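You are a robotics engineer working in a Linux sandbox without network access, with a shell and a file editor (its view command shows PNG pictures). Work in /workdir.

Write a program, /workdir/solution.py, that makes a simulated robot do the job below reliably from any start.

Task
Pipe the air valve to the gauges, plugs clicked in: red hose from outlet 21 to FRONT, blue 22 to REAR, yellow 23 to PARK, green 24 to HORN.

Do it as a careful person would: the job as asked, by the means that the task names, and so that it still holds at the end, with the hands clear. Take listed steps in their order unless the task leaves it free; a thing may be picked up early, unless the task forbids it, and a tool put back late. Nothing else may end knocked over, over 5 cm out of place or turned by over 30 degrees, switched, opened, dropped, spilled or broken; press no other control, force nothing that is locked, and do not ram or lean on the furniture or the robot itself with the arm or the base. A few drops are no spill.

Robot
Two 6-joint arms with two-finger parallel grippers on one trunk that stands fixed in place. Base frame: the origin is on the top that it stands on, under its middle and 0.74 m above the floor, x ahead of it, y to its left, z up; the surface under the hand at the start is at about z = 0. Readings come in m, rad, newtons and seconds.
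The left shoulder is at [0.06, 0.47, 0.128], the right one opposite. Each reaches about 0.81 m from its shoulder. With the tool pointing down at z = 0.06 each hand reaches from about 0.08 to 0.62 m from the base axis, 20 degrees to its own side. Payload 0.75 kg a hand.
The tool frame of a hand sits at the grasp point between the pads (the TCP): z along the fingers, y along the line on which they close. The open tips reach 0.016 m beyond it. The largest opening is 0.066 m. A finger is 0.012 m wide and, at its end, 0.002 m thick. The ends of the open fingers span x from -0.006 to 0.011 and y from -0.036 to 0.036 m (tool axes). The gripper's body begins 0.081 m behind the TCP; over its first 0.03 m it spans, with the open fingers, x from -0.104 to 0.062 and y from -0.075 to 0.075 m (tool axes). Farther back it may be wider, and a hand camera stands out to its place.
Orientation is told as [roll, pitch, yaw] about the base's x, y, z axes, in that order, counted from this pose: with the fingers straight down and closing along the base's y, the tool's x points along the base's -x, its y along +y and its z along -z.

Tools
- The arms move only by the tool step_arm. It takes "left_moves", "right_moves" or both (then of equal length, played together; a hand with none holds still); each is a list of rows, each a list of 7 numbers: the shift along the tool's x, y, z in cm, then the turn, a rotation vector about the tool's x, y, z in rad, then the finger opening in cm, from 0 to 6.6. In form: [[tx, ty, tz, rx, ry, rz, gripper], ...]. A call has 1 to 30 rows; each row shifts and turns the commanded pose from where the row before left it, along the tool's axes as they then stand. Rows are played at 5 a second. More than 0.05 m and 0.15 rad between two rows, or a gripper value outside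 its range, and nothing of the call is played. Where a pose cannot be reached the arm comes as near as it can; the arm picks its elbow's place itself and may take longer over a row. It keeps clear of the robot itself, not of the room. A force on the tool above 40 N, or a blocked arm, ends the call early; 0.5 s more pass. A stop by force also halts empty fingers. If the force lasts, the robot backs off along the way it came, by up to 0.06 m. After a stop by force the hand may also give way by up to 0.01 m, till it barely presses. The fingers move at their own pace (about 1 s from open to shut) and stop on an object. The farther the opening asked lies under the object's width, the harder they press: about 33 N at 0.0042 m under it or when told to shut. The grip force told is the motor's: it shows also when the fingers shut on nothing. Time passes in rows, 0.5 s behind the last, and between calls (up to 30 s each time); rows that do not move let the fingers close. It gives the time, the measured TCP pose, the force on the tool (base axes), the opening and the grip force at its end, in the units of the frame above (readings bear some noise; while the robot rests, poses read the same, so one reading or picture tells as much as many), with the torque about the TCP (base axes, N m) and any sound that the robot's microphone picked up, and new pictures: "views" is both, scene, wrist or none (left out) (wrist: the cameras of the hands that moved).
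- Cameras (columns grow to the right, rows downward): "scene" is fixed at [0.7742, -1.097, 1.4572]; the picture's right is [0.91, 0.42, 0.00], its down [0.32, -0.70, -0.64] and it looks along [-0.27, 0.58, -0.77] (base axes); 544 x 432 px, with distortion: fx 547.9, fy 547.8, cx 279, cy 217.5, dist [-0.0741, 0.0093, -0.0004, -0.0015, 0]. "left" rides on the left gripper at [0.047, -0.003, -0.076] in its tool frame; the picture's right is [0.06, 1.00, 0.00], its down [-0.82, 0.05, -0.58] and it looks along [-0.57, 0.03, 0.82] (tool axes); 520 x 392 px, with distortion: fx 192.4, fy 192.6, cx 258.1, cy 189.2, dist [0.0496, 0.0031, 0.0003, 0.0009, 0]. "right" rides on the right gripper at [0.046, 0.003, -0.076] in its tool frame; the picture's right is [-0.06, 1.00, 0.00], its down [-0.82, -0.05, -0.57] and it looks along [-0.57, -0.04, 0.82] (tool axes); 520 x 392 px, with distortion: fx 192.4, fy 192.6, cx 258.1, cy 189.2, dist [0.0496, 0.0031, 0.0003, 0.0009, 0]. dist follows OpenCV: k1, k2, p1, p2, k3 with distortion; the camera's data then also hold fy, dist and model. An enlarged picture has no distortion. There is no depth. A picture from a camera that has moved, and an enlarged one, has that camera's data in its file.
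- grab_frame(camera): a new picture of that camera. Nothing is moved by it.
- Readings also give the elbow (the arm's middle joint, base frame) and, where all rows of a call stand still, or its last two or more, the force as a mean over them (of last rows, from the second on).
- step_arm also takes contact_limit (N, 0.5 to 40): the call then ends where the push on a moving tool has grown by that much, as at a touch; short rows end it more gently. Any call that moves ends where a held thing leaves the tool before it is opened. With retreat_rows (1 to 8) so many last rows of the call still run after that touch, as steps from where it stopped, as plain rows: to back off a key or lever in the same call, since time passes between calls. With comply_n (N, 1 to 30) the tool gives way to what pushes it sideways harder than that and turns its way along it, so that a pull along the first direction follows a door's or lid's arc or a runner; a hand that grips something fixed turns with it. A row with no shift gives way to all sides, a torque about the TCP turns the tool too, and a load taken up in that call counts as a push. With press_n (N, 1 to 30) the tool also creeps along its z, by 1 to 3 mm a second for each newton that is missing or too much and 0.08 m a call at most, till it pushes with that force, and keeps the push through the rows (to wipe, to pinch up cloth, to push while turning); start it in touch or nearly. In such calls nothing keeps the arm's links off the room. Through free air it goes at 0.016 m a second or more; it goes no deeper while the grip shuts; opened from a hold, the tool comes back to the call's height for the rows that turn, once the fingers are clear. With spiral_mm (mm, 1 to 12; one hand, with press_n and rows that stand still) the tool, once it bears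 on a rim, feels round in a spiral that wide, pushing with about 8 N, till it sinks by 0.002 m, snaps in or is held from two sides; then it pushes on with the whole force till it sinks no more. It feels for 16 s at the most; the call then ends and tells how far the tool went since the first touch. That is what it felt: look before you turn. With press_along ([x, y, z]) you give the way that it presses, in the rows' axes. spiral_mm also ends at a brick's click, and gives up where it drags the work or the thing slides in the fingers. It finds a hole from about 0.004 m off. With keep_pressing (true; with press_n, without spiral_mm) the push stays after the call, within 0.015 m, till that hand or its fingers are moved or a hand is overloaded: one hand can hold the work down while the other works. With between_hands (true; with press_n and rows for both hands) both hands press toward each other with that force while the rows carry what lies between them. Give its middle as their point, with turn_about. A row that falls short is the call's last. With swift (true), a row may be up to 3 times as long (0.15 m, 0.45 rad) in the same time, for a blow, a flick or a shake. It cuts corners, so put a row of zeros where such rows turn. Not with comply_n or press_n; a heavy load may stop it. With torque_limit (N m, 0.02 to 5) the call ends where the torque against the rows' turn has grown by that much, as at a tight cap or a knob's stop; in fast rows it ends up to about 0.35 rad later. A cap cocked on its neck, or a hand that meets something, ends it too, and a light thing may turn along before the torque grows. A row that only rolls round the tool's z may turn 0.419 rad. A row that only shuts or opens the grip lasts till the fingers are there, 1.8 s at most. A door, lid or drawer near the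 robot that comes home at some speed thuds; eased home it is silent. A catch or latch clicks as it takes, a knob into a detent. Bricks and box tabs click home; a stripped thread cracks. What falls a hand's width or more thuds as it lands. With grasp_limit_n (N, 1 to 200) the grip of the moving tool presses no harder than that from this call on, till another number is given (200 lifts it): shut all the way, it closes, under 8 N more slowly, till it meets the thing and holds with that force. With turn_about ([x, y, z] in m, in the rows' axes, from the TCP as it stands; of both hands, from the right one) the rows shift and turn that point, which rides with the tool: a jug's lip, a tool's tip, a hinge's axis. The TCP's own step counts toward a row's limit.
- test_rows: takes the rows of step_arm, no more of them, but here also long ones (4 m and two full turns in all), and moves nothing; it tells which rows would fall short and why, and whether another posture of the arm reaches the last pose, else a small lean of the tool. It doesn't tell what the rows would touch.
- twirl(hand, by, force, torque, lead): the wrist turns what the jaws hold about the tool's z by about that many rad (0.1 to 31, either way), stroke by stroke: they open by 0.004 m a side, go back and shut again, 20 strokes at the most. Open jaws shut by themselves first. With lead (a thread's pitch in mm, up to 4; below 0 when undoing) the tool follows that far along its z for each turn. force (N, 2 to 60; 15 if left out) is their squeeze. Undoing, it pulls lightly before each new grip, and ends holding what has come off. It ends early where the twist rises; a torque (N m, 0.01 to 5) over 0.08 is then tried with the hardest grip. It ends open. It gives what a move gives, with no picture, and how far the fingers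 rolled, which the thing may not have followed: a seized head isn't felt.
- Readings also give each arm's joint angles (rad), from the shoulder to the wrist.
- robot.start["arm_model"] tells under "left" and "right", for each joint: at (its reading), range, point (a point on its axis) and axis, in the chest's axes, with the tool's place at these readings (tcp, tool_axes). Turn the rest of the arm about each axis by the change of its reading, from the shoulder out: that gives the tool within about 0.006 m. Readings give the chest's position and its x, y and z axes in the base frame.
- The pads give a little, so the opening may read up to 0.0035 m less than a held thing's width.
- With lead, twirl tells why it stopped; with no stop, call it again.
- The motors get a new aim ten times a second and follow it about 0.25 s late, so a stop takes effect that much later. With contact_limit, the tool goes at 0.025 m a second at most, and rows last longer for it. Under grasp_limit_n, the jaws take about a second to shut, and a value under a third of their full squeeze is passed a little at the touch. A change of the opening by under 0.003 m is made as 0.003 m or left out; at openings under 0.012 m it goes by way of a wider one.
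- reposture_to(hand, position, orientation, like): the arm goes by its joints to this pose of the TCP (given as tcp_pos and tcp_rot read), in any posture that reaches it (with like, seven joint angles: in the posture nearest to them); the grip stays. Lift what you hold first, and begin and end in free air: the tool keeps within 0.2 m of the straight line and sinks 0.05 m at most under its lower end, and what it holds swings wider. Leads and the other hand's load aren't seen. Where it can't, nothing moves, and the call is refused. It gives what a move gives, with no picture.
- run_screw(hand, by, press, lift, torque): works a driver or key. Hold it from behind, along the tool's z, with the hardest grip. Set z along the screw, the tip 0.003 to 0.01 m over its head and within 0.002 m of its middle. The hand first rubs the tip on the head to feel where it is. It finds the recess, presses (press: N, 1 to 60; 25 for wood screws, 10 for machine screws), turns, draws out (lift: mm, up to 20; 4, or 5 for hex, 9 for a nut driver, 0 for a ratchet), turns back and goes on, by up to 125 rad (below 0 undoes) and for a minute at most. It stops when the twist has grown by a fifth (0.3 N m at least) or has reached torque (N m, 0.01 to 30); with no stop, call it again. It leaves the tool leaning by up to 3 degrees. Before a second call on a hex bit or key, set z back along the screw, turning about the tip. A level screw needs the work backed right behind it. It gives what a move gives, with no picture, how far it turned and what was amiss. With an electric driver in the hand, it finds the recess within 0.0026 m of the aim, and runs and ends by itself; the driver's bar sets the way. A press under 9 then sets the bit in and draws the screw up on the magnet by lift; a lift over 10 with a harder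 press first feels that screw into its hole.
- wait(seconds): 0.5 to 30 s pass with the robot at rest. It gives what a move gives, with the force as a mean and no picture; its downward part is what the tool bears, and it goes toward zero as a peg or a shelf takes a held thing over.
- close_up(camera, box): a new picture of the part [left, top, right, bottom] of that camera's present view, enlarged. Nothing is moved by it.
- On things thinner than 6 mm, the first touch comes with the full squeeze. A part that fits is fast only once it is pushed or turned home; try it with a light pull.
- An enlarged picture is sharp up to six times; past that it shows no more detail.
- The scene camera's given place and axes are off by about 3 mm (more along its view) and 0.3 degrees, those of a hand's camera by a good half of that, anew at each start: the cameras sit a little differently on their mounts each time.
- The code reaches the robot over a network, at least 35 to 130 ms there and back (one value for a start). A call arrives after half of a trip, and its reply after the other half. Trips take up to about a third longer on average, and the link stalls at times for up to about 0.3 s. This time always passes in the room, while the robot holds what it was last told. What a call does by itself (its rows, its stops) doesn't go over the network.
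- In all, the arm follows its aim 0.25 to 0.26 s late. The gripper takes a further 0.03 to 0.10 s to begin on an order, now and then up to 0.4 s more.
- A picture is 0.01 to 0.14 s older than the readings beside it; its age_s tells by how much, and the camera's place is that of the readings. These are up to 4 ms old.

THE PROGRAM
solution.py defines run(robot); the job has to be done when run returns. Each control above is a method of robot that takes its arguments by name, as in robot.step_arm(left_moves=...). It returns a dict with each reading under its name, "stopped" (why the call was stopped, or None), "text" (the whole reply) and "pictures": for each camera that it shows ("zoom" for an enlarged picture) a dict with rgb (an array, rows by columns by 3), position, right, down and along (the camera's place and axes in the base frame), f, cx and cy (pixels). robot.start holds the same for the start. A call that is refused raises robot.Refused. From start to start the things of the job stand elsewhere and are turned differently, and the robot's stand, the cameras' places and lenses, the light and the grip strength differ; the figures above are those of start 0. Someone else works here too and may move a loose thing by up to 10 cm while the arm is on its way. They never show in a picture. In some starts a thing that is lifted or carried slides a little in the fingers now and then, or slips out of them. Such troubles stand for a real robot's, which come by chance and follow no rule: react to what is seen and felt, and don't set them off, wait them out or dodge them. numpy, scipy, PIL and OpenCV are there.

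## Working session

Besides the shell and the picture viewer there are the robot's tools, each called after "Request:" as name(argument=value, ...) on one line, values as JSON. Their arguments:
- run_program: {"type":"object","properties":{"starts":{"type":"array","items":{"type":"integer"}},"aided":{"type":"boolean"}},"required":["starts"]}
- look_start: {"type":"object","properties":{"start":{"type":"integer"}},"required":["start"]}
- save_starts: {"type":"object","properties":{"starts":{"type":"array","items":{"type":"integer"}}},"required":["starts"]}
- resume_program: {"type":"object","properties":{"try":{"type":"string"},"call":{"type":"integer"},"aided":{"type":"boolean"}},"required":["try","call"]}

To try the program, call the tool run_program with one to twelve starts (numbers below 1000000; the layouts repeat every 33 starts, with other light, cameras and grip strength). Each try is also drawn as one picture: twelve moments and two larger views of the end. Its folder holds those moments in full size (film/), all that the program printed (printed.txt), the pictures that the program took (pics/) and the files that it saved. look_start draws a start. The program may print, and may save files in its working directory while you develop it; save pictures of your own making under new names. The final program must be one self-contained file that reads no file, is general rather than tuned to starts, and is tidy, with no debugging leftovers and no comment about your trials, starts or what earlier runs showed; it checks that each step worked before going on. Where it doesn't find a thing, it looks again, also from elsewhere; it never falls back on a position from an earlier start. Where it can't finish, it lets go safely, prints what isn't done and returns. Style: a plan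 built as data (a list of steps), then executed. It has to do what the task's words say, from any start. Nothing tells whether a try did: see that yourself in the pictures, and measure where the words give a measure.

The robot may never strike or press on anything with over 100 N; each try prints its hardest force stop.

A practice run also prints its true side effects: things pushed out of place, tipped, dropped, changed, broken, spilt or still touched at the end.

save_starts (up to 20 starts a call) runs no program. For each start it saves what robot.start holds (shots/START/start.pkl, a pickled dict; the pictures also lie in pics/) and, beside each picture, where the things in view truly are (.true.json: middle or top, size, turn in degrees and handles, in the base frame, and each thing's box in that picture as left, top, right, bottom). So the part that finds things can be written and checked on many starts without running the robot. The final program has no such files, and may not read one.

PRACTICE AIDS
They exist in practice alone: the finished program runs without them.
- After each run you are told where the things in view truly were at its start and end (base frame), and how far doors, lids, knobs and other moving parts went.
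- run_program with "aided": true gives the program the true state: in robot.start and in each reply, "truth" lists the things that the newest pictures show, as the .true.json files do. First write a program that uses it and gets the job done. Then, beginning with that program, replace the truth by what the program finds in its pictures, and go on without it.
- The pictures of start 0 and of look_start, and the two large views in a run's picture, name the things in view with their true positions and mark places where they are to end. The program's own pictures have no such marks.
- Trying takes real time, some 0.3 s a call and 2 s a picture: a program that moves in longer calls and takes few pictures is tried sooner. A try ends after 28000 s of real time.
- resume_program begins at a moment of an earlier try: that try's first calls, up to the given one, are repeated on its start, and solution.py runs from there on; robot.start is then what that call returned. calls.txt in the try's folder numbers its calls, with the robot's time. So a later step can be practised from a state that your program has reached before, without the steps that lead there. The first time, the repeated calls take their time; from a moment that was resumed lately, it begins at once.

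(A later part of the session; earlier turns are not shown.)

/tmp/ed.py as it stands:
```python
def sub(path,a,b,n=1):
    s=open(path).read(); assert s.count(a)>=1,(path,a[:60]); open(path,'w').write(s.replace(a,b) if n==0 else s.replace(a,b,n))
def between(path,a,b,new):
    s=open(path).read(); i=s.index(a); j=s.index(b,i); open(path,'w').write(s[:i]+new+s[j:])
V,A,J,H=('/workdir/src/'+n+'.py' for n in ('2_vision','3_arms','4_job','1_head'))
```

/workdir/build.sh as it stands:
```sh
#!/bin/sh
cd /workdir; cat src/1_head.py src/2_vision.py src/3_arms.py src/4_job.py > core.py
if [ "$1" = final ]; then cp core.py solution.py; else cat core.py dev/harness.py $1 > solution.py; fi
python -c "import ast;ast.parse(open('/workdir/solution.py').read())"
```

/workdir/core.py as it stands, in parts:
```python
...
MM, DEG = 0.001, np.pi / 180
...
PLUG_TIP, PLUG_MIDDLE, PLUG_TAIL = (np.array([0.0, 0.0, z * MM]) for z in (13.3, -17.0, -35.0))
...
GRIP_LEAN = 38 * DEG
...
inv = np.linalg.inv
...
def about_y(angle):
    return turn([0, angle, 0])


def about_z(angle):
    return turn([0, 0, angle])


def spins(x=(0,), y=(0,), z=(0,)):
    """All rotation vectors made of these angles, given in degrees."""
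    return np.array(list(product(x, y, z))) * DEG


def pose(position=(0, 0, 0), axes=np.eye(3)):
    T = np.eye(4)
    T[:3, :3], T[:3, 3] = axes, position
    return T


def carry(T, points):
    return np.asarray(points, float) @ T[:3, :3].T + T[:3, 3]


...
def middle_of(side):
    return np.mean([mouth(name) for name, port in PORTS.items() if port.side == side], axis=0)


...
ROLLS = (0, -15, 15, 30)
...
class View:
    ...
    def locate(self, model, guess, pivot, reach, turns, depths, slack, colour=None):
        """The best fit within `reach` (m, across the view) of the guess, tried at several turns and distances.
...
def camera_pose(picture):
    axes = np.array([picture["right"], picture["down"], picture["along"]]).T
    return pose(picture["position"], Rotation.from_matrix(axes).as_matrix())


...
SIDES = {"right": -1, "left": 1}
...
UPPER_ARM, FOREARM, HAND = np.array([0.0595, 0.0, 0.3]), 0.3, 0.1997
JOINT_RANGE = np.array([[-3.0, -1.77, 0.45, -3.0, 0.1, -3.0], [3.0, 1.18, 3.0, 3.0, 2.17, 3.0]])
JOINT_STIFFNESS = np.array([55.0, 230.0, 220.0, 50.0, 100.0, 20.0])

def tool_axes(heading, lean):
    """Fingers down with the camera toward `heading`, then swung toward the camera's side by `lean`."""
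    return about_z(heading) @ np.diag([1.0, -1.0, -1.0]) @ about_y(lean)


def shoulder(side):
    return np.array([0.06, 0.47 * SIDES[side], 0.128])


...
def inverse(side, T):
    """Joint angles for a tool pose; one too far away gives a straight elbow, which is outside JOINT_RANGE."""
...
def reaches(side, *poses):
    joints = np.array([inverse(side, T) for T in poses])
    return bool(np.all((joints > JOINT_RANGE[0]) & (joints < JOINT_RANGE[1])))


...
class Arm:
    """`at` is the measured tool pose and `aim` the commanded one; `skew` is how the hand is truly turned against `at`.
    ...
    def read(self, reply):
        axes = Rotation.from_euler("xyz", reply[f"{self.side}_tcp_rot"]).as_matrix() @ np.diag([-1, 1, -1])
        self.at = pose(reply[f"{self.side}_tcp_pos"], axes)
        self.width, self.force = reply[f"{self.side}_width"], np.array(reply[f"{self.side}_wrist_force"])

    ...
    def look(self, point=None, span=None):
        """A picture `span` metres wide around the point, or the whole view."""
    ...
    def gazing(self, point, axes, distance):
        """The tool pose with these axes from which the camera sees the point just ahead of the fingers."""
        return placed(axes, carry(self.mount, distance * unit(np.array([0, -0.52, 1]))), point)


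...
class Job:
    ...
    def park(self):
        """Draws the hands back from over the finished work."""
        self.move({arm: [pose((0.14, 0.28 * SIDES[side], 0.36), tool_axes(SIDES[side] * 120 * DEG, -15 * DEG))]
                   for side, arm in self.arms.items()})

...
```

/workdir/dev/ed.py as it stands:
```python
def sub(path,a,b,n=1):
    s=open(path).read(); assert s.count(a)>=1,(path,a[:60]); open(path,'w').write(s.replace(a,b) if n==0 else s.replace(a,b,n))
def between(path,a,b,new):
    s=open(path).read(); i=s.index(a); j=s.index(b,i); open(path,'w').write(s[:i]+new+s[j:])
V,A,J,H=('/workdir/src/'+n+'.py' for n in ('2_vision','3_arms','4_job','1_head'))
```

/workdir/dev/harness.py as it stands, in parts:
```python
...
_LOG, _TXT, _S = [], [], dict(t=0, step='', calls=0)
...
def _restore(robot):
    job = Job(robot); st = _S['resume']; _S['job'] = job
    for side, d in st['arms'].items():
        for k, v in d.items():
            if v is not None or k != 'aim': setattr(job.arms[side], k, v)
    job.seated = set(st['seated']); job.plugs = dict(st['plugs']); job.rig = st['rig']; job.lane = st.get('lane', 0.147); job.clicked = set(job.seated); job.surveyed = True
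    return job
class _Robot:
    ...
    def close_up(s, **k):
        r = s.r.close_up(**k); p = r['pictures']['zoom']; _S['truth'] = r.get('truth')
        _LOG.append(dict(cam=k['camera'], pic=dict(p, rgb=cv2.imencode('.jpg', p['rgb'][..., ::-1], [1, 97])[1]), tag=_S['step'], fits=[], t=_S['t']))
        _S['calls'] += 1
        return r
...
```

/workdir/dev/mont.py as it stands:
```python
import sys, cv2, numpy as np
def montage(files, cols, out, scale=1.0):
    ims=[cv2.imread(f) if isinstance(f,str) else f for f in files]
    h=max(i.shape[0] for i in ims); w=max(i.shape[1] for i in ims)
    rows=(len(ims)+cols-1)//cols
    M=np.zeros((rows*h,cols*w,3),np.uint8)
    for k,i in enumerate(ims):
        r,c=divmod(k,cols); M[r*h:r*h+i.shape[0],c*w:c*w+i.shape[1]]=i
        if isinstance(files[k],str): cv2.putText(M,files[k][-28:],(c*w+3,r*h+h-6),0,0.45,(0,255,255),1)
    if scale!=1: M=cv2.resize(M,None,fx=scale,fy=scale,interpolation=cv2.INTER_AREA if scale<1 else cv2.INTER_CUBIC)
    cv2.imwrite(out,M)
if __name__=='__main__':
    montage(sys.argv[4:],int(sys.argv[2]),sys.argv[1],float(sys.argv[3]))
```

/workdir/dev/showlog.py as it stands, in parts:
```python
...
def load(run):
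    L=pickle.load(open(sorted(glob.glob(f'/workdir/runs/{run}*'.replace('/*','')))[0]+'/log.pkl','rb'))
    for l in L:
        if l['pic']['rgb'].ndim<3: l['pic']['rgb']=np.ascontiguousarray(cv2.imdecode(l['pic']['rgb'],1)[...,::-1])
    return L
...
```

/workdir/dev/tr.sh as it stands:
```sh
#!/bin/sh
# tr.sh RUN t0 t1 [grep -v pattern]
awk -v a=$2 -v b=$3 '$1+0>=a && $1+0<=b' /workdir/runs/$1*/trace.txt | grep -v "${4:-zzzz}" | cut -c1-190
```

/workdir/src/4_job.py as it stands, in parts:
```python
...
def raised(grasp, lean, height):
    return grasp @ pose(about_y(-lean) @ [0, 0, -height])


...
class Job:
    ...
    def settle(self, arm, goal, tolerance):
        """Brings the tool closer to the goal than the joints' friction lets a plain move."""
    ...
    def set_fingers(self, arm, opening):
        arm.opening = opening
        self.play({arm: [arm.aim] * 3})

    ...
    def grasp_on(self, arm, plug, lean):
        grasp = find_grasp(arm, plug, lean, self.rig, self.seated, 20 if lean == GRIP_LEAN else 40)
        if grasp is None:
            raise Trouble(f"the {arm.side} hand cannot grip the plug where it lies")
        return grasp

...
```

View /workdir/view/a.png

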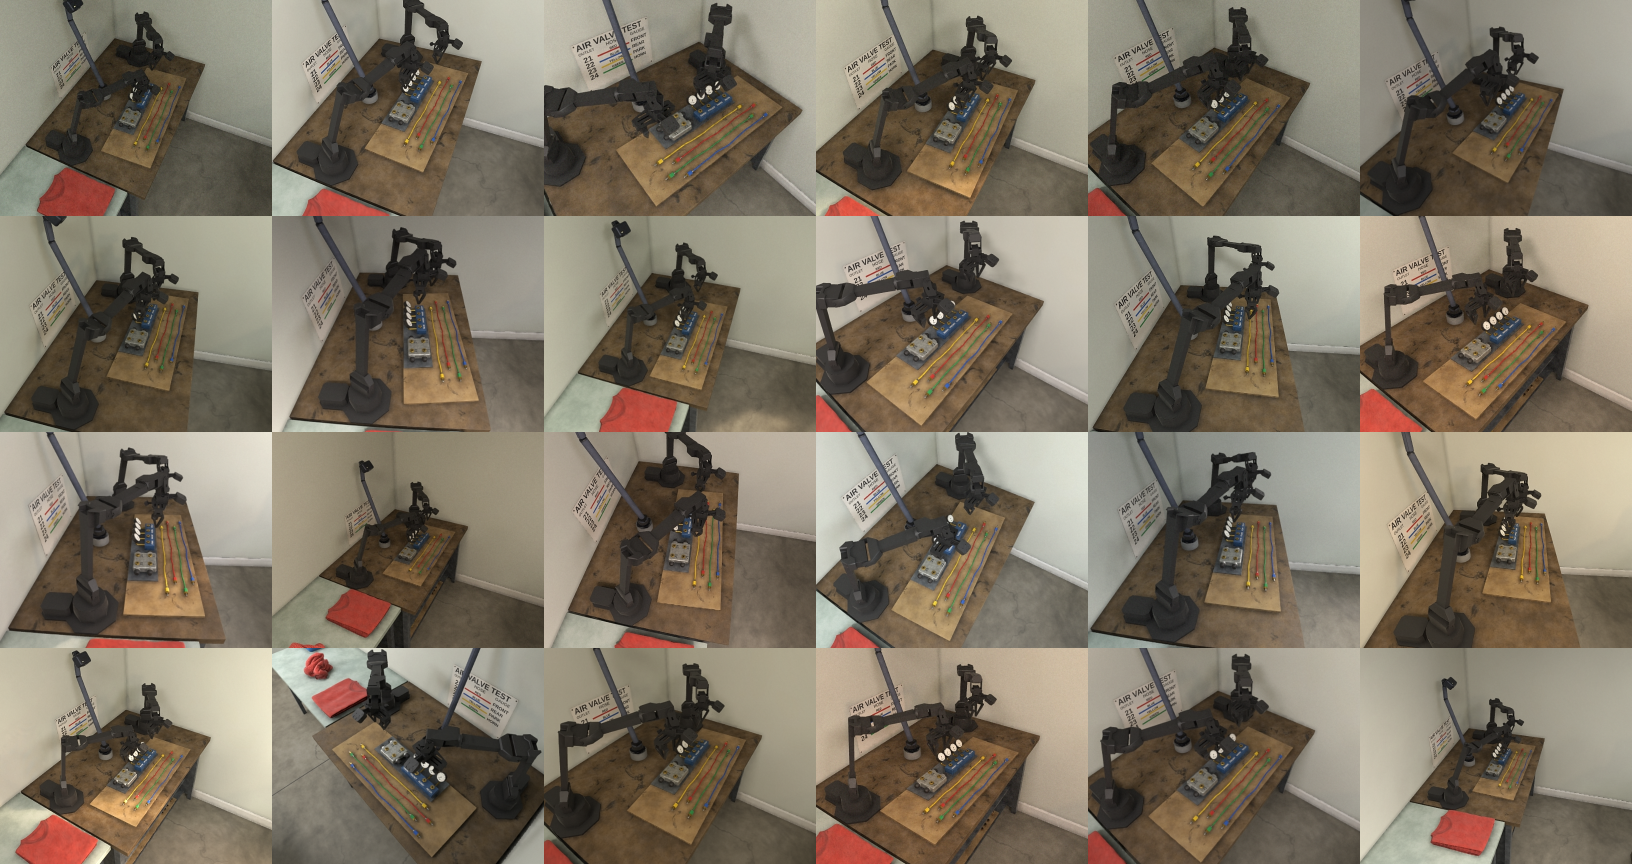

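```bash
cd /workdir/dev; python - <<'E'
from ed import *
sub(A, '''JOINT_STIFFNESS = np''', '''ELBOW_ROOM = 0.57  # how far to the left the elbow may swing, for the wall
JOINT_STIFFNESS = np''')
sub(A, '''    return bool(np.all((joints > JOINT_RANGE[0]) & (joints < JOINT_RANGE[1])))''',
'''    elbows = shoulder(side)[1] + UPPER_ARM[2] * np.sin(joints[:, 0]) * np.sin(joints[:, 1])
    return bool(np.all((joints > JOINT_RANGE[0]) & (joints < JOINT_RANGE[1])) and elbows.max() < ELBOW_ROOM)''')
sub(J, "pose((0.14, 0.28 * SIDES[side], 0.36)", "pose((0.15, 0.15 * SIDES[side], 0.36)")
E
cd ..; ./build.sh; python - <<'E'
import pickle
exec(open('/workdir/core.py').read())
np.set_printoptions(precision=3, suppress=True, linewidth=200)
def corner(side,T):
    q=inverse(side,T); return shoulder(side)+about_z(q[0])@about_y(q[1])@[0,0,0.3]
st=pickle.load(open('/workdir/runs/049_start340/state.pkl','rb')); s=st[max(k for k in st if k!='pictures')]
a=Arm.__new__(Arm); a.mount=s['arms']['left']['mount']; a.side='left'
T=pose((0.15,0.15,0.36),tool_axes(120*DEG,-15*DEG)); print('park',reaches('left',T),corner('left',T))
for x in (0.16,0.22,0.29,0.35):
    print(x,[ (y,corner('left',a.gazing(carry(pose((x,y,0.059)),middle_of('left')),tool_axes(120*DEG,-15*DEG),0.39))[:2].round(2).tolist()) for y in (0,0.05,0.1,0.16,0.2,0.26)])
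for x in (0.16,0.22,0.29,0.35):
    print(x,[ (y,corner('left',a.gazing(carry(pose((x,y,0.059)),middle_of('left')),tool_axes(120*DEG,0*DEG),0.39))[:2].round(2).tolist()) for y in (0,0.05,0.1,0.16,0.2,0.26)])
E
dev/tr.sh 049_start337 375 600 "moved\|settled" | sed -E "s/ +/ /g" | cut -c1-130 | grep -v "pic.*q 0.[0-3]" | head -70
```

```text
park True [0.048 0.52  0.424]
0.16 [(0, [0.04, 0.55]), (0.05, [0.03, 0.59]), (0.1, [0.01, 0.62]), (0.16, [-0.04, 0.64]), (0.2, [-0.1, 0.62]), (0.26, [-0.16, 0.43])]
0.22 [(0, [0.04, 0.52]), (0.05, [0.01, 0.56]), (0.1, [-0.02, 0.58]), (0.16, [-0.07, 0.57]), (0.2, [-0.11, 0.54]), (0.26, [-0.13, 0.45])]
0.29 [(0, [0.05, 0.49]), (0.05, [0.02, 0.52]), (0.1, [-0.01, 0.53]), (0.16, [-0.05, 0.52]), (0.2, [-0.07, 0.51]), (0.26, [-0.08, 0.46])]
0.35 [(0, [0.07, 0.46]), (0.05, [0.05, 0.48]), (0.1, [0.02, 0.49]), (0.16, [-0.01, 0.5]), (0.2, [-0.02, 0.49]), (0.26, [-0.03, 0.47])]
0.16 [(0, [0.08, 0.4]), (0.05, [0.07, 0.46]), (0.1, [0.05, 0.5]), (0.16, [0.02, 0.54]), (0.2, [-0.01, 0.56]), (0.26, [-0.05, 0.57])]
0.22 [(0, [0.11, 0.36]), (0.05, [0.08, 0.43]), (0.1, [0.06, 0.47]), (0.16, [0.02, 0.51]), (0.2, [0.0, 0.52]), (0.26, [-0.04, 0.53])]
0.29 [(0, [0.15, 0.33]), (0.05, [0.13, 0.38]), (0.1, [0.09, 0.43]), (0.16, [0.06, 0.47]), (0.2, [0.04, 0.48]), (0.26, [0.01, 0.49])]
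0.35 [(0, [0.17, 0.34]), (0.05, [0.18, 0.35]), (0.1, [0.15, 0.39]), (0.16, [0.11, 0.44]), (0.2, [0.09, 0.45]), (0.26, [0.06, 0.47])]
375 pic 76 plug q 0.67 d [ 0.1 -0.7 2.5] rot [ 0.8 -3.9 -0.6]
375 pic 77 plug q 0.59 d [-0. -0. 0.1] rot [0.1 0.1 0.1]
375 held [16.4 0.6 19.3] 52.9 off [ 0.5 -2.5 1.5] w 0.0153
375 gripped left z 0.031 F [ 1. -1.7 5.4]
380 STEP bring call 183
382 !! call 184 stopped in row 6 (right hand): the held thing left the tool; the commanded pose is now the measured one ['heard: t
382 TROUBLE the plug slipped out of the right hand
382 STEP retreat call 184
386 STEP catch left call 187
417 pic 79 plug q 0.69 d [-1.4 2.1 3.4] rot [150.7 -48. 8.6]
417 pic 79 plug q 0.72 d [0.2 0.8 0.3] rot [ 6.3 -1.3 0.4]
417 pic 79 plug q 0.49 d [ 0.5 1.4 -0.5] rot [ 3.6 -1.4 -1.5]
451 pic 81 plug q 0.70 d [ -2.4 24.5 -10.4] rot [143.4 18.9 -9.2]
451 pic 81 plug q 0.70 d [-0. 0.1 -0.1] rot [-0.1 -0. -0. ]
451 pic 81 plug q 0.58 d [0. 0.1 0.1] rot [ 5.2 -0.1 -0.6]
451 STEP take yellow 23 call 204
458 pic 82 plug q 0.73 d [ 2.7 1.8 -1.2] rot [2.1 1.7 0.2]
460 pic 83 plug q 0.69 d [ 1.5 0.6 -0.2] rot [ 1.1 -0.1 0. ]
491 !! call 217 stopped in row 2 (right hand): the held thing left the tool; the commanded pose is now the measured one []
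491 TROUBLE a move was stopped: stopped in row 2 (right hand): the held thing left the tool; the commanded pose is now the measure
491 STEP retreat call 217
494 STEP catch left call 220
525 pic 85 plug q 0.66 d [ -3.4 -13.3 13.5] rot [149.7 -58.5 10.7]
525 pic 85 plug q 0.73 d [-0.2 -1.2 -0.1] rot [-6.1 1.2 -0.6]
525 pic 85 plug q 0.56 d [-0.4 -2.3 -0.6] rot [-9.1 1.9 -1.3]
560 pic 87 plug q 0.75 d [ 1.6 -3.1 6.7] rot [137.2 -38.9 -4.1]
560 pic 87 plug q 0.74 d [ 0.1 -0.9 0.3] rot [-1.7 -0.2 0.2]
560 pic 87 plug q 0.59 d [-0. -1.6 0. ] rot [-1.5 0.5 1. ]
560 STEP take yellow 23 call 236
568 pic 88 plug q 0.70 d [ 2.4 2.9 -0.7] rot [-2.5 2.3 1.1]
570 pic 89 plug q 0.71 d [ 2.3 0.6 -1. ] rot [-0.4 0.4 -0.3]
590 TROUBLE the right hand missed the yellow plug
590 STEP retreat call 246
594 STEP catch left call 249
```

```bash
cd /workdir; dev/tr.sh 049_start337 445 600 | sed -E "s/ +/ /g" | cut -c1-150 | grep -v "pic.*q 0.[0-3]" | head -60; dev/tr.sh 049_start337 865 895 | sed -E "s/ +/ /g" | cut -c1-150; python dev/showlog.py 3 0.9 049_start337/:81 049_start337/:82 049_start337/:83 049_start337/:87 049_start337/:88 049_start337/:89
```

```text
451 moved right [ 2.1 -0.1 2.5]
451 pic 81 plug q 0.70 d [ -2.4 24.5 -10.4] rot [143.4 18.9 -9.2]
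451 pic 81 plug q 0.70 d [-0. 0.1 -0.1] rot [-0.1 -0. -0. ]
451 pic 81 plug q 0.58 d [0. 0.1 0.1] rot [ 5.2 -0.1 -0.6]
451 STEP take yellow 23 call 204
458 moved right [-2.6 -1. 1.2]
458 pic 82 plug q 0.73 d [ 2.7 1.8 -1.2] rot [2.1 1.7 0.2]
460 moved right [-1.1 -2.9 0.7]
460 pic 83 plug q 0.69 d [ 1.5 0.6 -0.2] rot [ 1.1 -0.1 0. ]
474 settled [0.4 2.5 5.5] 0.7
489 settled [0.9 0.1 0.8] 0.1
491 !! call 217 stopped in row 2 (right hand): the held thing left the tool; the commanded pose is now the measured one []
491 TROUBLE a move was stopped: stopped in row 2 (right hand): the held thing left the tool; the commanded pose is now the measured one
491 STEP retreat call 217
492 moved left [ 0.1 -2.2 -0.9]
494 moved right [-2.4 -2.7 -9.8]
494 STEP catch left call 220
498 moved right [ 0. -1.8 -5.5]
510 moved left [ 1.1 -2.1 -3.5]
525 moved right [-0.6 -2.7 5.8]
525 pic 85 plug q 0.66 d [ -3.4 -13.3 13.5] rot [149.7 -58.5 10.7]
525 pic 85 plug q 0.73 d [-0.2 -1.2 -0.1] rot [-6.1 1.2 -0.6]
525 pic 85 plug q 0.56 d [-0.4 -2.3 -0.6] rot [-9.1 1.9 -1.3]
533 moved right [ -3.6 0. -10.6]
545 moved left [ 4. -3. -3.2]
560 moved right [ 0.1 -2. 7. ]
560 pic 87 plug q 0.75 d [ 1.6 -3.1 6.7] rot [137.2 -38.9 -4.1]
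560 pic 87 plug q 0.74 d [ 0.1 -0.9 0.3] rot [-1.7 -0.2 0.2]
560 pic 87 plug q 0.59 d [-0. -1.6 0. ] rot [-1.5 0.5 1. ]
560 STEP take yellow 23 call 236
568 moved right [-3.9 -1.4 3.7]
568 pic 88 plug q 0.70 d [ 2.4 2.9 -0.7] rot [-2.5 2.3 1.1]
570 moved right [-3.5 -2.5 4.5]
570 pic 89 plug q 0.71 d [ 2.3 0.6 -1. ] rot [-0.4 0.4 -0.3]
581 settled [-0.6 0.1 -0.4] 0.3
588 settled [0. 0.3 0.9] 0.3
590 TROUBLE the right hand missed the yellow plug
590 STEP retreat call 246
591 moved left [ 1.8 -4.4 -4. ]
594 moved right [0. 1.2 3.7]
594 STEP catch left call 249
597 moved right [-1. -2.1 -3.9]
868 moved right [ 0.1 -1.8 11.7]
868 pic 113 plug q 0.74 d [-0.5 -9.7 13.2] rot [167.5 -50.7 3. ]
868 pic 113 plug q 0.74 d [-0. -0. 0.] rot [0.1 0.1 0.4]
868 pic 113 plug q 0.53 d [-0. -0.8 -0.9] rot [ 2.5 -0. -0.2]
868 STEP take yellow 23 call 315
874 moved right [-1. -1.6 7.8]
874 pic 114 plug q 0.69 d [ 2.8 0.8 -2.2] rot [ 1.8 -1. -0.4]
876 moved right [-1.4 -0.5 9. ]
876 pic 115 plug q 0.66 d [ 1.7 -1.2 0.2] rot [ 1.5 0.1 -0.1]
883 settled [-0.2 0.5 -0.9] 0.4
891 settled [ 0.3 -0.5 0.7] 0.4
892 TROUBLE the right hand missed the yellow plug
892 STEP retreat call 324
893 moved left [ 0.6 -7.8 1.6]
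```

View /workdir/view/a.png

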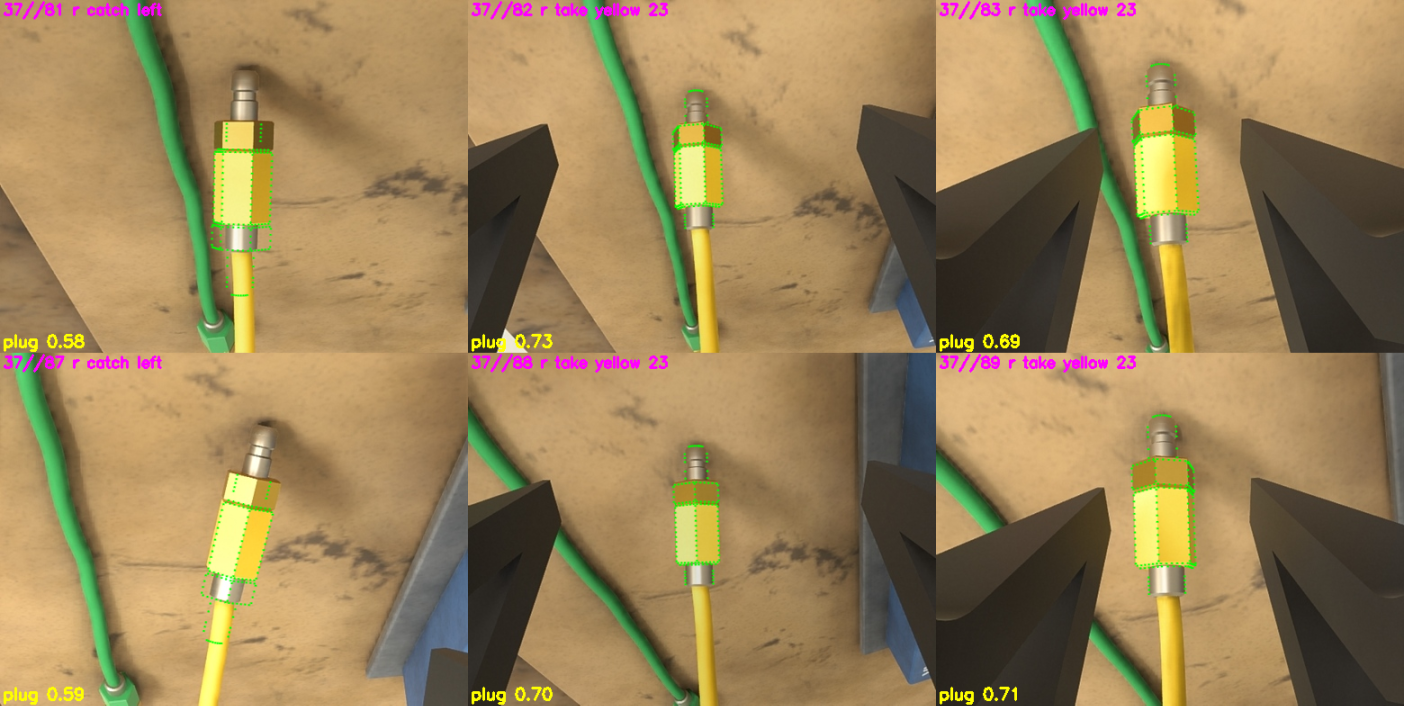

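```bash
cd /workdir; cat dev/resume.py; sed -n '234,248p' runs/049_start337/calls.txt; ls dev | tr '\n' ' '; cat dev/pi.py | head -30
```

```text
# usage: resume.py RUN CALL [script.py]  -> builds solution.py for resume_program
import sys,pickle,glob,base64,subprocess
run,call=sys.argv[1],int(sys.argv[2])
S=pickle.load(open(glob.glob(f'/workdir/runs/{run}*')[0]+'/state.pkl','rb'))
st=dict(S[max(k for k in S if k!='pictures' and k<=call)],pictures=S['pictures'])
print(st['step'],st['seated'])
body=open(sys.argv[3]).read() if len(sys.argv)>3 else ''
open('/tmp/extra.py','w').write(f"import base64\n_S['resume']=_pk.loads(base64.b64decode({base64.b64encode(pickle.dumps(st))!r}))\n_S['calls']={call}\n"+body)
subprocess.run(['/workdir/build.sh','/tmp/extra.py'])
234 559.7 s step_arm
235 559.8 s close_up
236 559.9 s close_up
237 568.2 s step_arm
238 568.2 s close_up
239 569.8 s step_arm
240 569.8 s close_up
241 573.9 s step_arm
242 577.4 s step_arm
243 581.0 s step_arm
244 585.0 s step_arm
245 588.5 s step_arm
246 590.0 s step_arm
247 591.0 s step_arm
248 592.7 s step_arm
a1.py ba.py ba2.py base.py c1.py c10.py c11.py c12.py c13.py c14.py c15.py c16.py c17.py c2.py c3.py c4.py c5.py c6.py c7.py c8.py c9.py coarse.py d1.py d10.py d2.py d3.py d4.py d5.py d6.py d7.py d8.py d9.py dims.py draw.py e1.py e2.py e3.py e4.py e5.py e6.py e7.py e8.py ed.py elbow.py h1.py harness.py inj.py kin.py mk019.py mont.py motion.py pi.py r1.py resume.py s1.py s10.py s11.py s12.py s2.py s3.py s4.py s5.py s6.py s7.py s8.py s9.py seats.py showlog.py slips.py st.sh t1.py t2.py t3.py t4.py tr.sh vis.py x1.py x10.py x11.py x2.py x3.py x4.py x5.py x6.py x7.py x8.py x9.py # pi.py cols scale RUN:t0:t1[:filter] ... -> montage of pictures in time ranges
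import sys; sys.path.insert(0,'/workdir/dev')
from showlog import *
ims=[]
for a in sys.argv[3:]:
    run,t0,t1,*f=a.split(':');L=load(run+'/')
    for i,l in enumerate(L):
        if float(t0)<=l['t']<=float(t1) and (not f or eval(f[0])):
            if l['fits']: l['fits']=[max(l['fits'],key=lambda f:f[2])] if l['tag'].startswith('find') else l['fits']
            ims.append(render(l,f"{run.split('start')[1]}/{i} {l['t']:.0f}s"))
print(len(ims));montage(ims[:40],int(sys.argv[1]),'/workdir/view/a.png',float(sys.argv[2]))
```

```bash
cd /workdir; cat > dev/f1.py <<'E'
def _show(R, job, arm, tag):
    _S['step'] = tag; arm.look(carry(arm.at, [0, 0, 0.005]), 0.12)
    P = [t for t in _S.get('truth') or [] if t['name'].startswith('yellow hose plug')]
    t = min(P, key=lambda t: np.linalg.norm(np.array(t['centre']) - arm.at[:3, 3]))
    print(tag, 'w', arm.width, 'plug in tool', carry(inv(arm.at), t['centre']) * 1000, 'tcp', arm.at[:3, 3] * 1000, {k: v for k, v in t.items() if k in ('centre', 'tilt', 'turn')}, 'F', arm.force)
    sc = R.start['pictures']['scene']; c = carry(inv(camera_pose(sc)), arm.at[:3, 3]); c = c[:2] / c[2] * sc['f'] + [sc['cx'], sc['cy']]
    x, y = np.clip(c - [45, 36], 0, [544 - 90, 432 - 72]); R.close_up(camera='scene', box=[int(x), int(y), int(x) + 90, int(y) + 72])
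def _run(R):
    job = _restore(R); arm = job.arms['right']; lean = GRIP_LEAN
    plug = job.plugs['23']
    view = arm.look(carry(plug, PLUG_MIDDLE), 0.125)
    plug, match = view.locate(plug_edges, plug, PLUG_MIDDLE, 0.015, spins(y=(0, -6, 6), z=ROLLS), (1, 0.9, 1.1), 0.15, 'yellow')
    print('seen', carry(plug, [0, 0, -0.0107]) * 1000, plug[:3, 2].round(2).tolist(), match)
    _show(R, job, arm, 'before')
    grasp = job.grasp_on(arm, plug, lean)
    job.settle(arm, raised(grasp, lean, 0.022), 0.002); _show(R, job, arm, 'settled')
    job.settle(arm, raised(grasp, lean, -0.008), 0.002); _show(R, job, arm, 'down')
    job.set_fingers(arm, 0); _show(R, job, arm, 'shut')
E
python dev/resume.py 049_start337/ 240 dev/f1.py
```

```text
Traceback (most recent call last):
  File "/workdir/dev/resume.py", line 4, in <module>
    S=pickle.load(open(glob.glob(f'/workdir/runs/{run}*')[0]+'/state.pkl','rb'))
                  ~~~~^^^^^^^^^^^^^^^^^^^^^^^^^^^^^^^^^^^^^^^^^^^^^^^^^^^^^^^^^
NotADirectoryError: [Errno 20] Not a directory: '/workdir/runs/049_start337/state.pkl/state.pkl'
```

Request:
resume_program(try="049_start337", call=240, aided=true)

```text
start 337: the program ran to its end; ended at 570 s after 0 calls; force stops 0; side effects: air yellow hose b is still touched; picture: runs/050_start337/film.png
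truly, at the start (base frame, m): red air hose middle [0.408, 0.01, 0.016]; red hose plug middle [0.42, -0.243, 0.019], turned -87.0 degrees; red hose plug middle [0.398, 0.263, 0.019], turned -86.0 degrees; blue air hose middle [0.488, 0.013, 0.016]; blue hose plug middle [0.5, -0.24, 0.019], turned -86.0 degrees; blue hose plug middle [0.478, 0.267, 0.019], turned -86.0 degrees; yellow air hose middle [0.371, -0.056, 0.016]; yellow hose plug middle [0.383, -0.309, 0.019], turned -87.0 degrees; yellow hose plug middle [0.361, 0.198, 0.019], turned -86.0 degrees; green air hose middle [0.451, -0.052, 0.016]; green hose plug middle [0.462, -0.306, 0.019], turned -87.0 degrees; green hose plug middle [0.441, 0.201, 0.019], turned -86.0 degrees; air valve test rig middle [0.264, -0.028, 0.058], turned 92.0 degrees; air valve job board middle [0.352, -0.024, 0.006], turned 92.0 degrees
truly, at the end (base frame, m): red air hose middle [0.295, -0.065, 0.195]; red hose plug middle [0.302, -0.177, 0.07], turned 127.0 degrees; red hose plug middle [0.283, 0.047, 0.07], turned 98.0 degrees; blue air hose middle [0.287, 0.02, 0.189]; blue hose plug middle [0.3, -0.117, 0.07], turned 58.0 degrees; blue hose plug middle [0.278, 0.157, 0.07], turned 111.0 degrees; yellow air hose middle [0.418, 0.109, 0.259]; yellow hose plug middle [0.398, 0.023, 0.033], turned -127.0 degrees; yellow hose plug middle [0.359, 0.139, 0.378], turned 131.0 degrees; green air hose middle [0.453, -0.052, 0.016]; green hose plug middle [0.462, -0.305, 0.019], turned -87.0 degrees; green hose plug middle [0.441, 0.201, 0.019], turned -85.0 degrees; air valve job board middle [0.352, -0.025, 0.006], turned 92.0 degrees; air valve test rig middle [0.264, -0.029, 0.058], turned 92.0 degrees
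EXC KeyError('right')
```

```bash
cd /workdir; python dev/resume.py 049_start337 240 dev/f1.py
```

```text
take yellow 23 {'21', '22', 'FRONT', 'REAR'}
```

Request:
resume_program(try="049_start337", call=240, aided=true)

```text
start 337: the program ran to its end; ended at 598 s after 18 calls; force stops 0; side effects: air yellow hose b is still touched; air red hose is still touched; picture: runs/051_start337/film.png
truly, at the start (base frame, m): red air hose middle [0.408, 0.01, 0.016]; red hose plug middle [0.42, -0.243, 0.019], turned -87.0 degrees; red hose plug middle [0.398, 0.263, 0.019], turned -86.0 degrees; blue air hose middle [0.488, 0.013, 0.016]; blue hose plug middle [0.5, -0.24, 0.019], turned -86.0 degrees; blue hose plug middle [0.478, 0.267, 0.019], turned -86.0 degrees; yellow air hose middle [0.371, -0.056, 0.016]; yellow hose plug middle [0.383, -0.309, 0.019], turned -87.0 degrees; yellow hose plug middle [0.361, 0.198, 0.019], turned -86.0 degrees; green air hose middle [0.451, -0.052, 0.016]; green hose plug middle [0.462, -0.306, 0.019], turned -87.0 degrees; green hose plug middle [0.441, 0.201, 0.019], turned -86.0 degrees; air valve test rig middle [0.264, -0.028, 0.058], turned 92.0 degrees; air valve job board middle [0.352, -0.024, 0.006], turned 92.0 degrees
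truly, at the end (base frame, m): red air hose middle [0.289, -0.061, 0.195]; red hose plug middle [0.302, -0.177, 0.07], turned 127.0 degrees; red hose plug middle [0.283, 0.047, 0.07], turned 98.0 degrees; blue air hose middle [0.283, 0.02, 0.189]; blue hose plug middle [0.3, -0.117, 0.07], turned 58.0 degrees; blue hose plug middle [0.278, 0.157, 0.07], turned 111.0 degrees; yellow air hose middle [0.439, 0.149, 0.265]; yellow hose plug middle [0.438, 0.092, 0.033], turned -114.0 degrees; yellow hose plug middle [0.36, 0.14, 0.378], turned 140.0 degrees; green air hose middle [0.453, -0.052, 0.016]; green hose plug middle [0.462, -0.305, 0.019], turned -87.0 degrees; green hose plug middle [0.441, 0.201, 0.019], turned -85.0 degrees; air valve job board middle [0.352, -0.025, 0.006], turned 92.0 degrees; air valve test rig middle [0.264, -0.029, 0.058], turned 92.0 degrees
seen [399.4  20.9  36.7] [-0.24, -0.64, -0.73] 0.7274398509574693
before w 0.03 plug in tool [-59.6 -18.4  52.2] tcp [395.6   3.3  75.5] {'centre': [0.423, 0.067, 0.033], 'tilt': 40} F [-3.1 -4.1 -1. ]
settled w 0.03 plug in tool [-82.6 -23.1  46.5] tcp [400.6   8.8  67.6] {'centre': [0.438, 0.092, 0.033], 'tilt': 36} F [1.4 1.5 0.9]
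down w 0.03 plug in tool [-62.5 -21.5  25.2] tcp [404.7  31.9  49.8] {'centre': [0.438, 0.092, 0.033], 'tilt': 36} F [ 2.4  3.8 -0.4]
shut w 0.0 plug in tool [-63.  -21.   22.8] tcp [404.8  31.9  47.3] {'centre': [0.438, 0.092, 0.033], 'tilt': 36} F [ 4.3  5.4 -0.3]
seated 4 real 77
```

```bash
cd /workdir; python dev/showlog.py 4 0.75 051_start337/:1 051_start337/:2 051_start337/:3 051_start337/:4 051_start337/:5 051_start337/:6 051_start337/:7 051_start337/:9; cp view/a.png view/b.png; python - <<'E'
import cv2,glob,numpy as np
f=sorted(glob.glob('/workdir/runs/051_start337/film/*'))
ims=[cv2.imread(x)[80:330,180:480] for x in (f[0],f[3],f[6],f[-1])]
a=cv2.imread('/workdir/view/b.png'); r=np.hstack(ims); r=cv2.resize(r,(a.shape[1],int(r.shape[0]*a.shape[1]/r.shape[1])))
cv2.imwrite('/workdir/view/a.png',np.vstack([a,r]))
E
```

```text
(no output)
```

View /workdir/view/a.png

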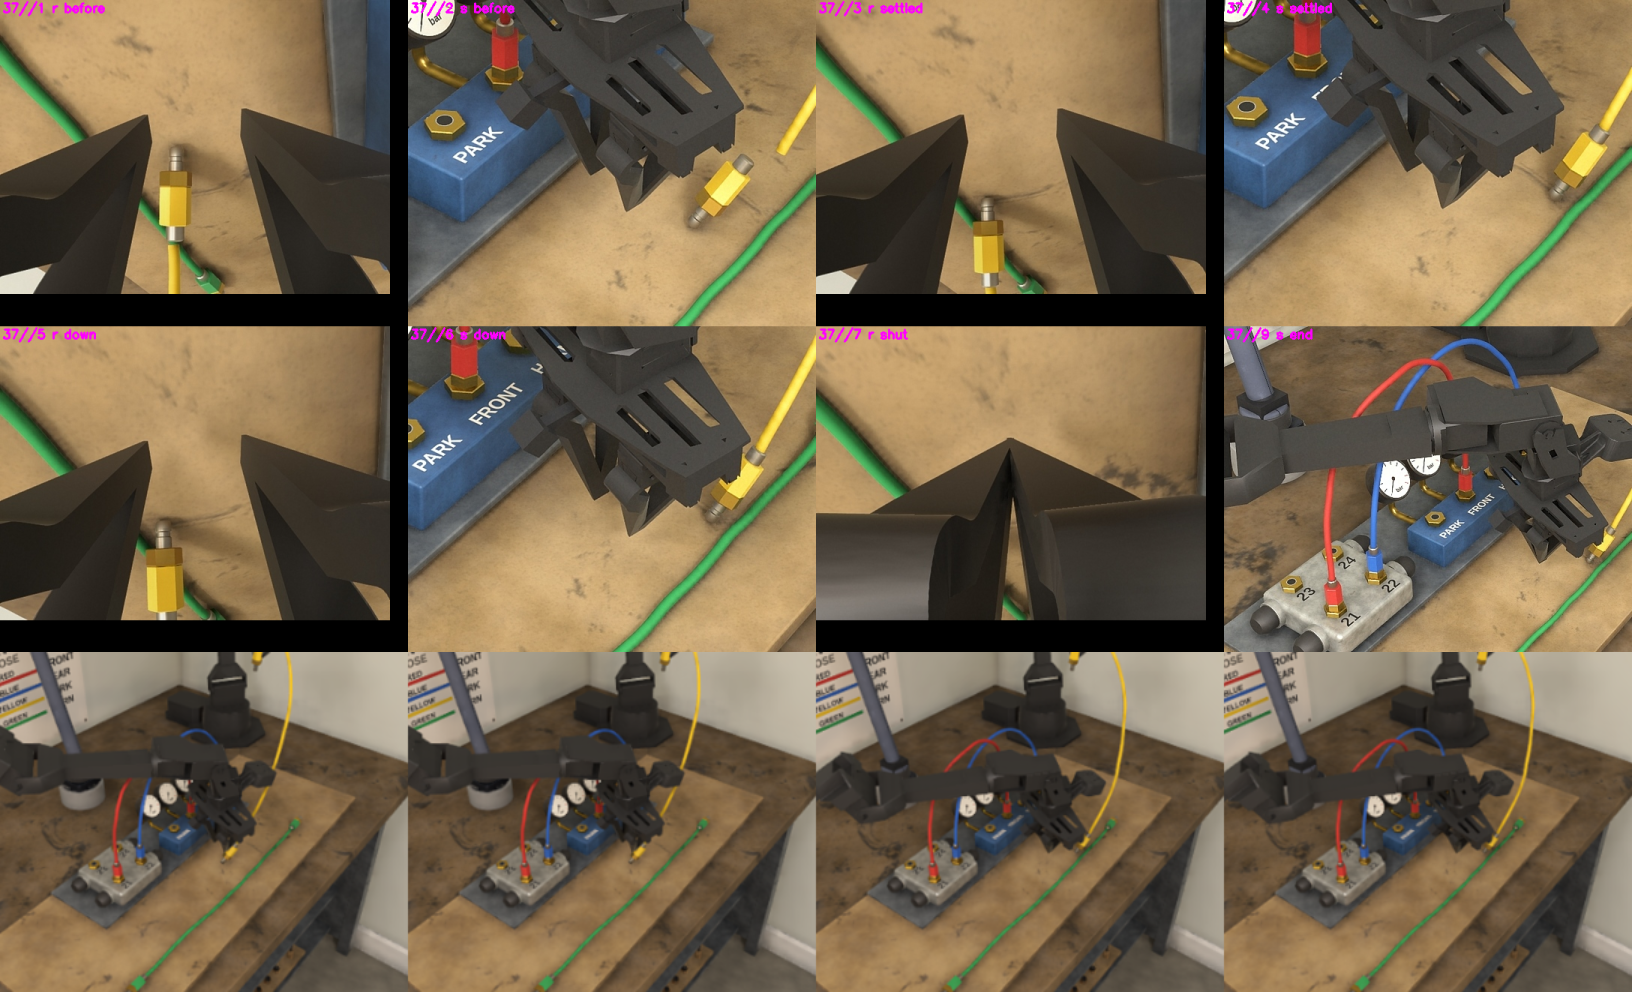

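```bash
cd /workdir; dev/tr.sh 049_start337 594 1560 "moved\|settled" | sed -E "s/ +/ /g" | cut -c1-110 | grep "STEP\|TROUBLE\|!!" ; python dev/pi.py 7 0.46 "049_start337:594:1170" 
```

```text
594 STEP catch left call 249
868 STEP take yellow 23 call 315
892 TROUBLE the right hand missed the yellow plug
892 STEP retreat call 324
896 STEP catch left call 327
944 !! call 338 ['left hand out of reach, approached as far as the arm can: row 24 (row 24: the arm is stretch
1083 STEP take yellow 23 call 373
1089 TROUBLE the yellow plug is no longer where it was
1089 STEP retreat call 375
1094 STEP catch left call 378
1158 STEP take yellow 23 call 394
1166 TROUBLE the yellow plug is no longer where it was
1166 STEP retreat call 396
1170 STEP catch left call 399
1442 STEP pick_up yellow ['23', 'PARK'] call 464
1442 STEP find yellow ['23', 'PARK'] call 464
1557 STEP take yellow 23 -0.2617993877991494 call 500
1560 TROUBLE the yellow plug is no longer where it was
1560 STEP retreat call 502
48
```

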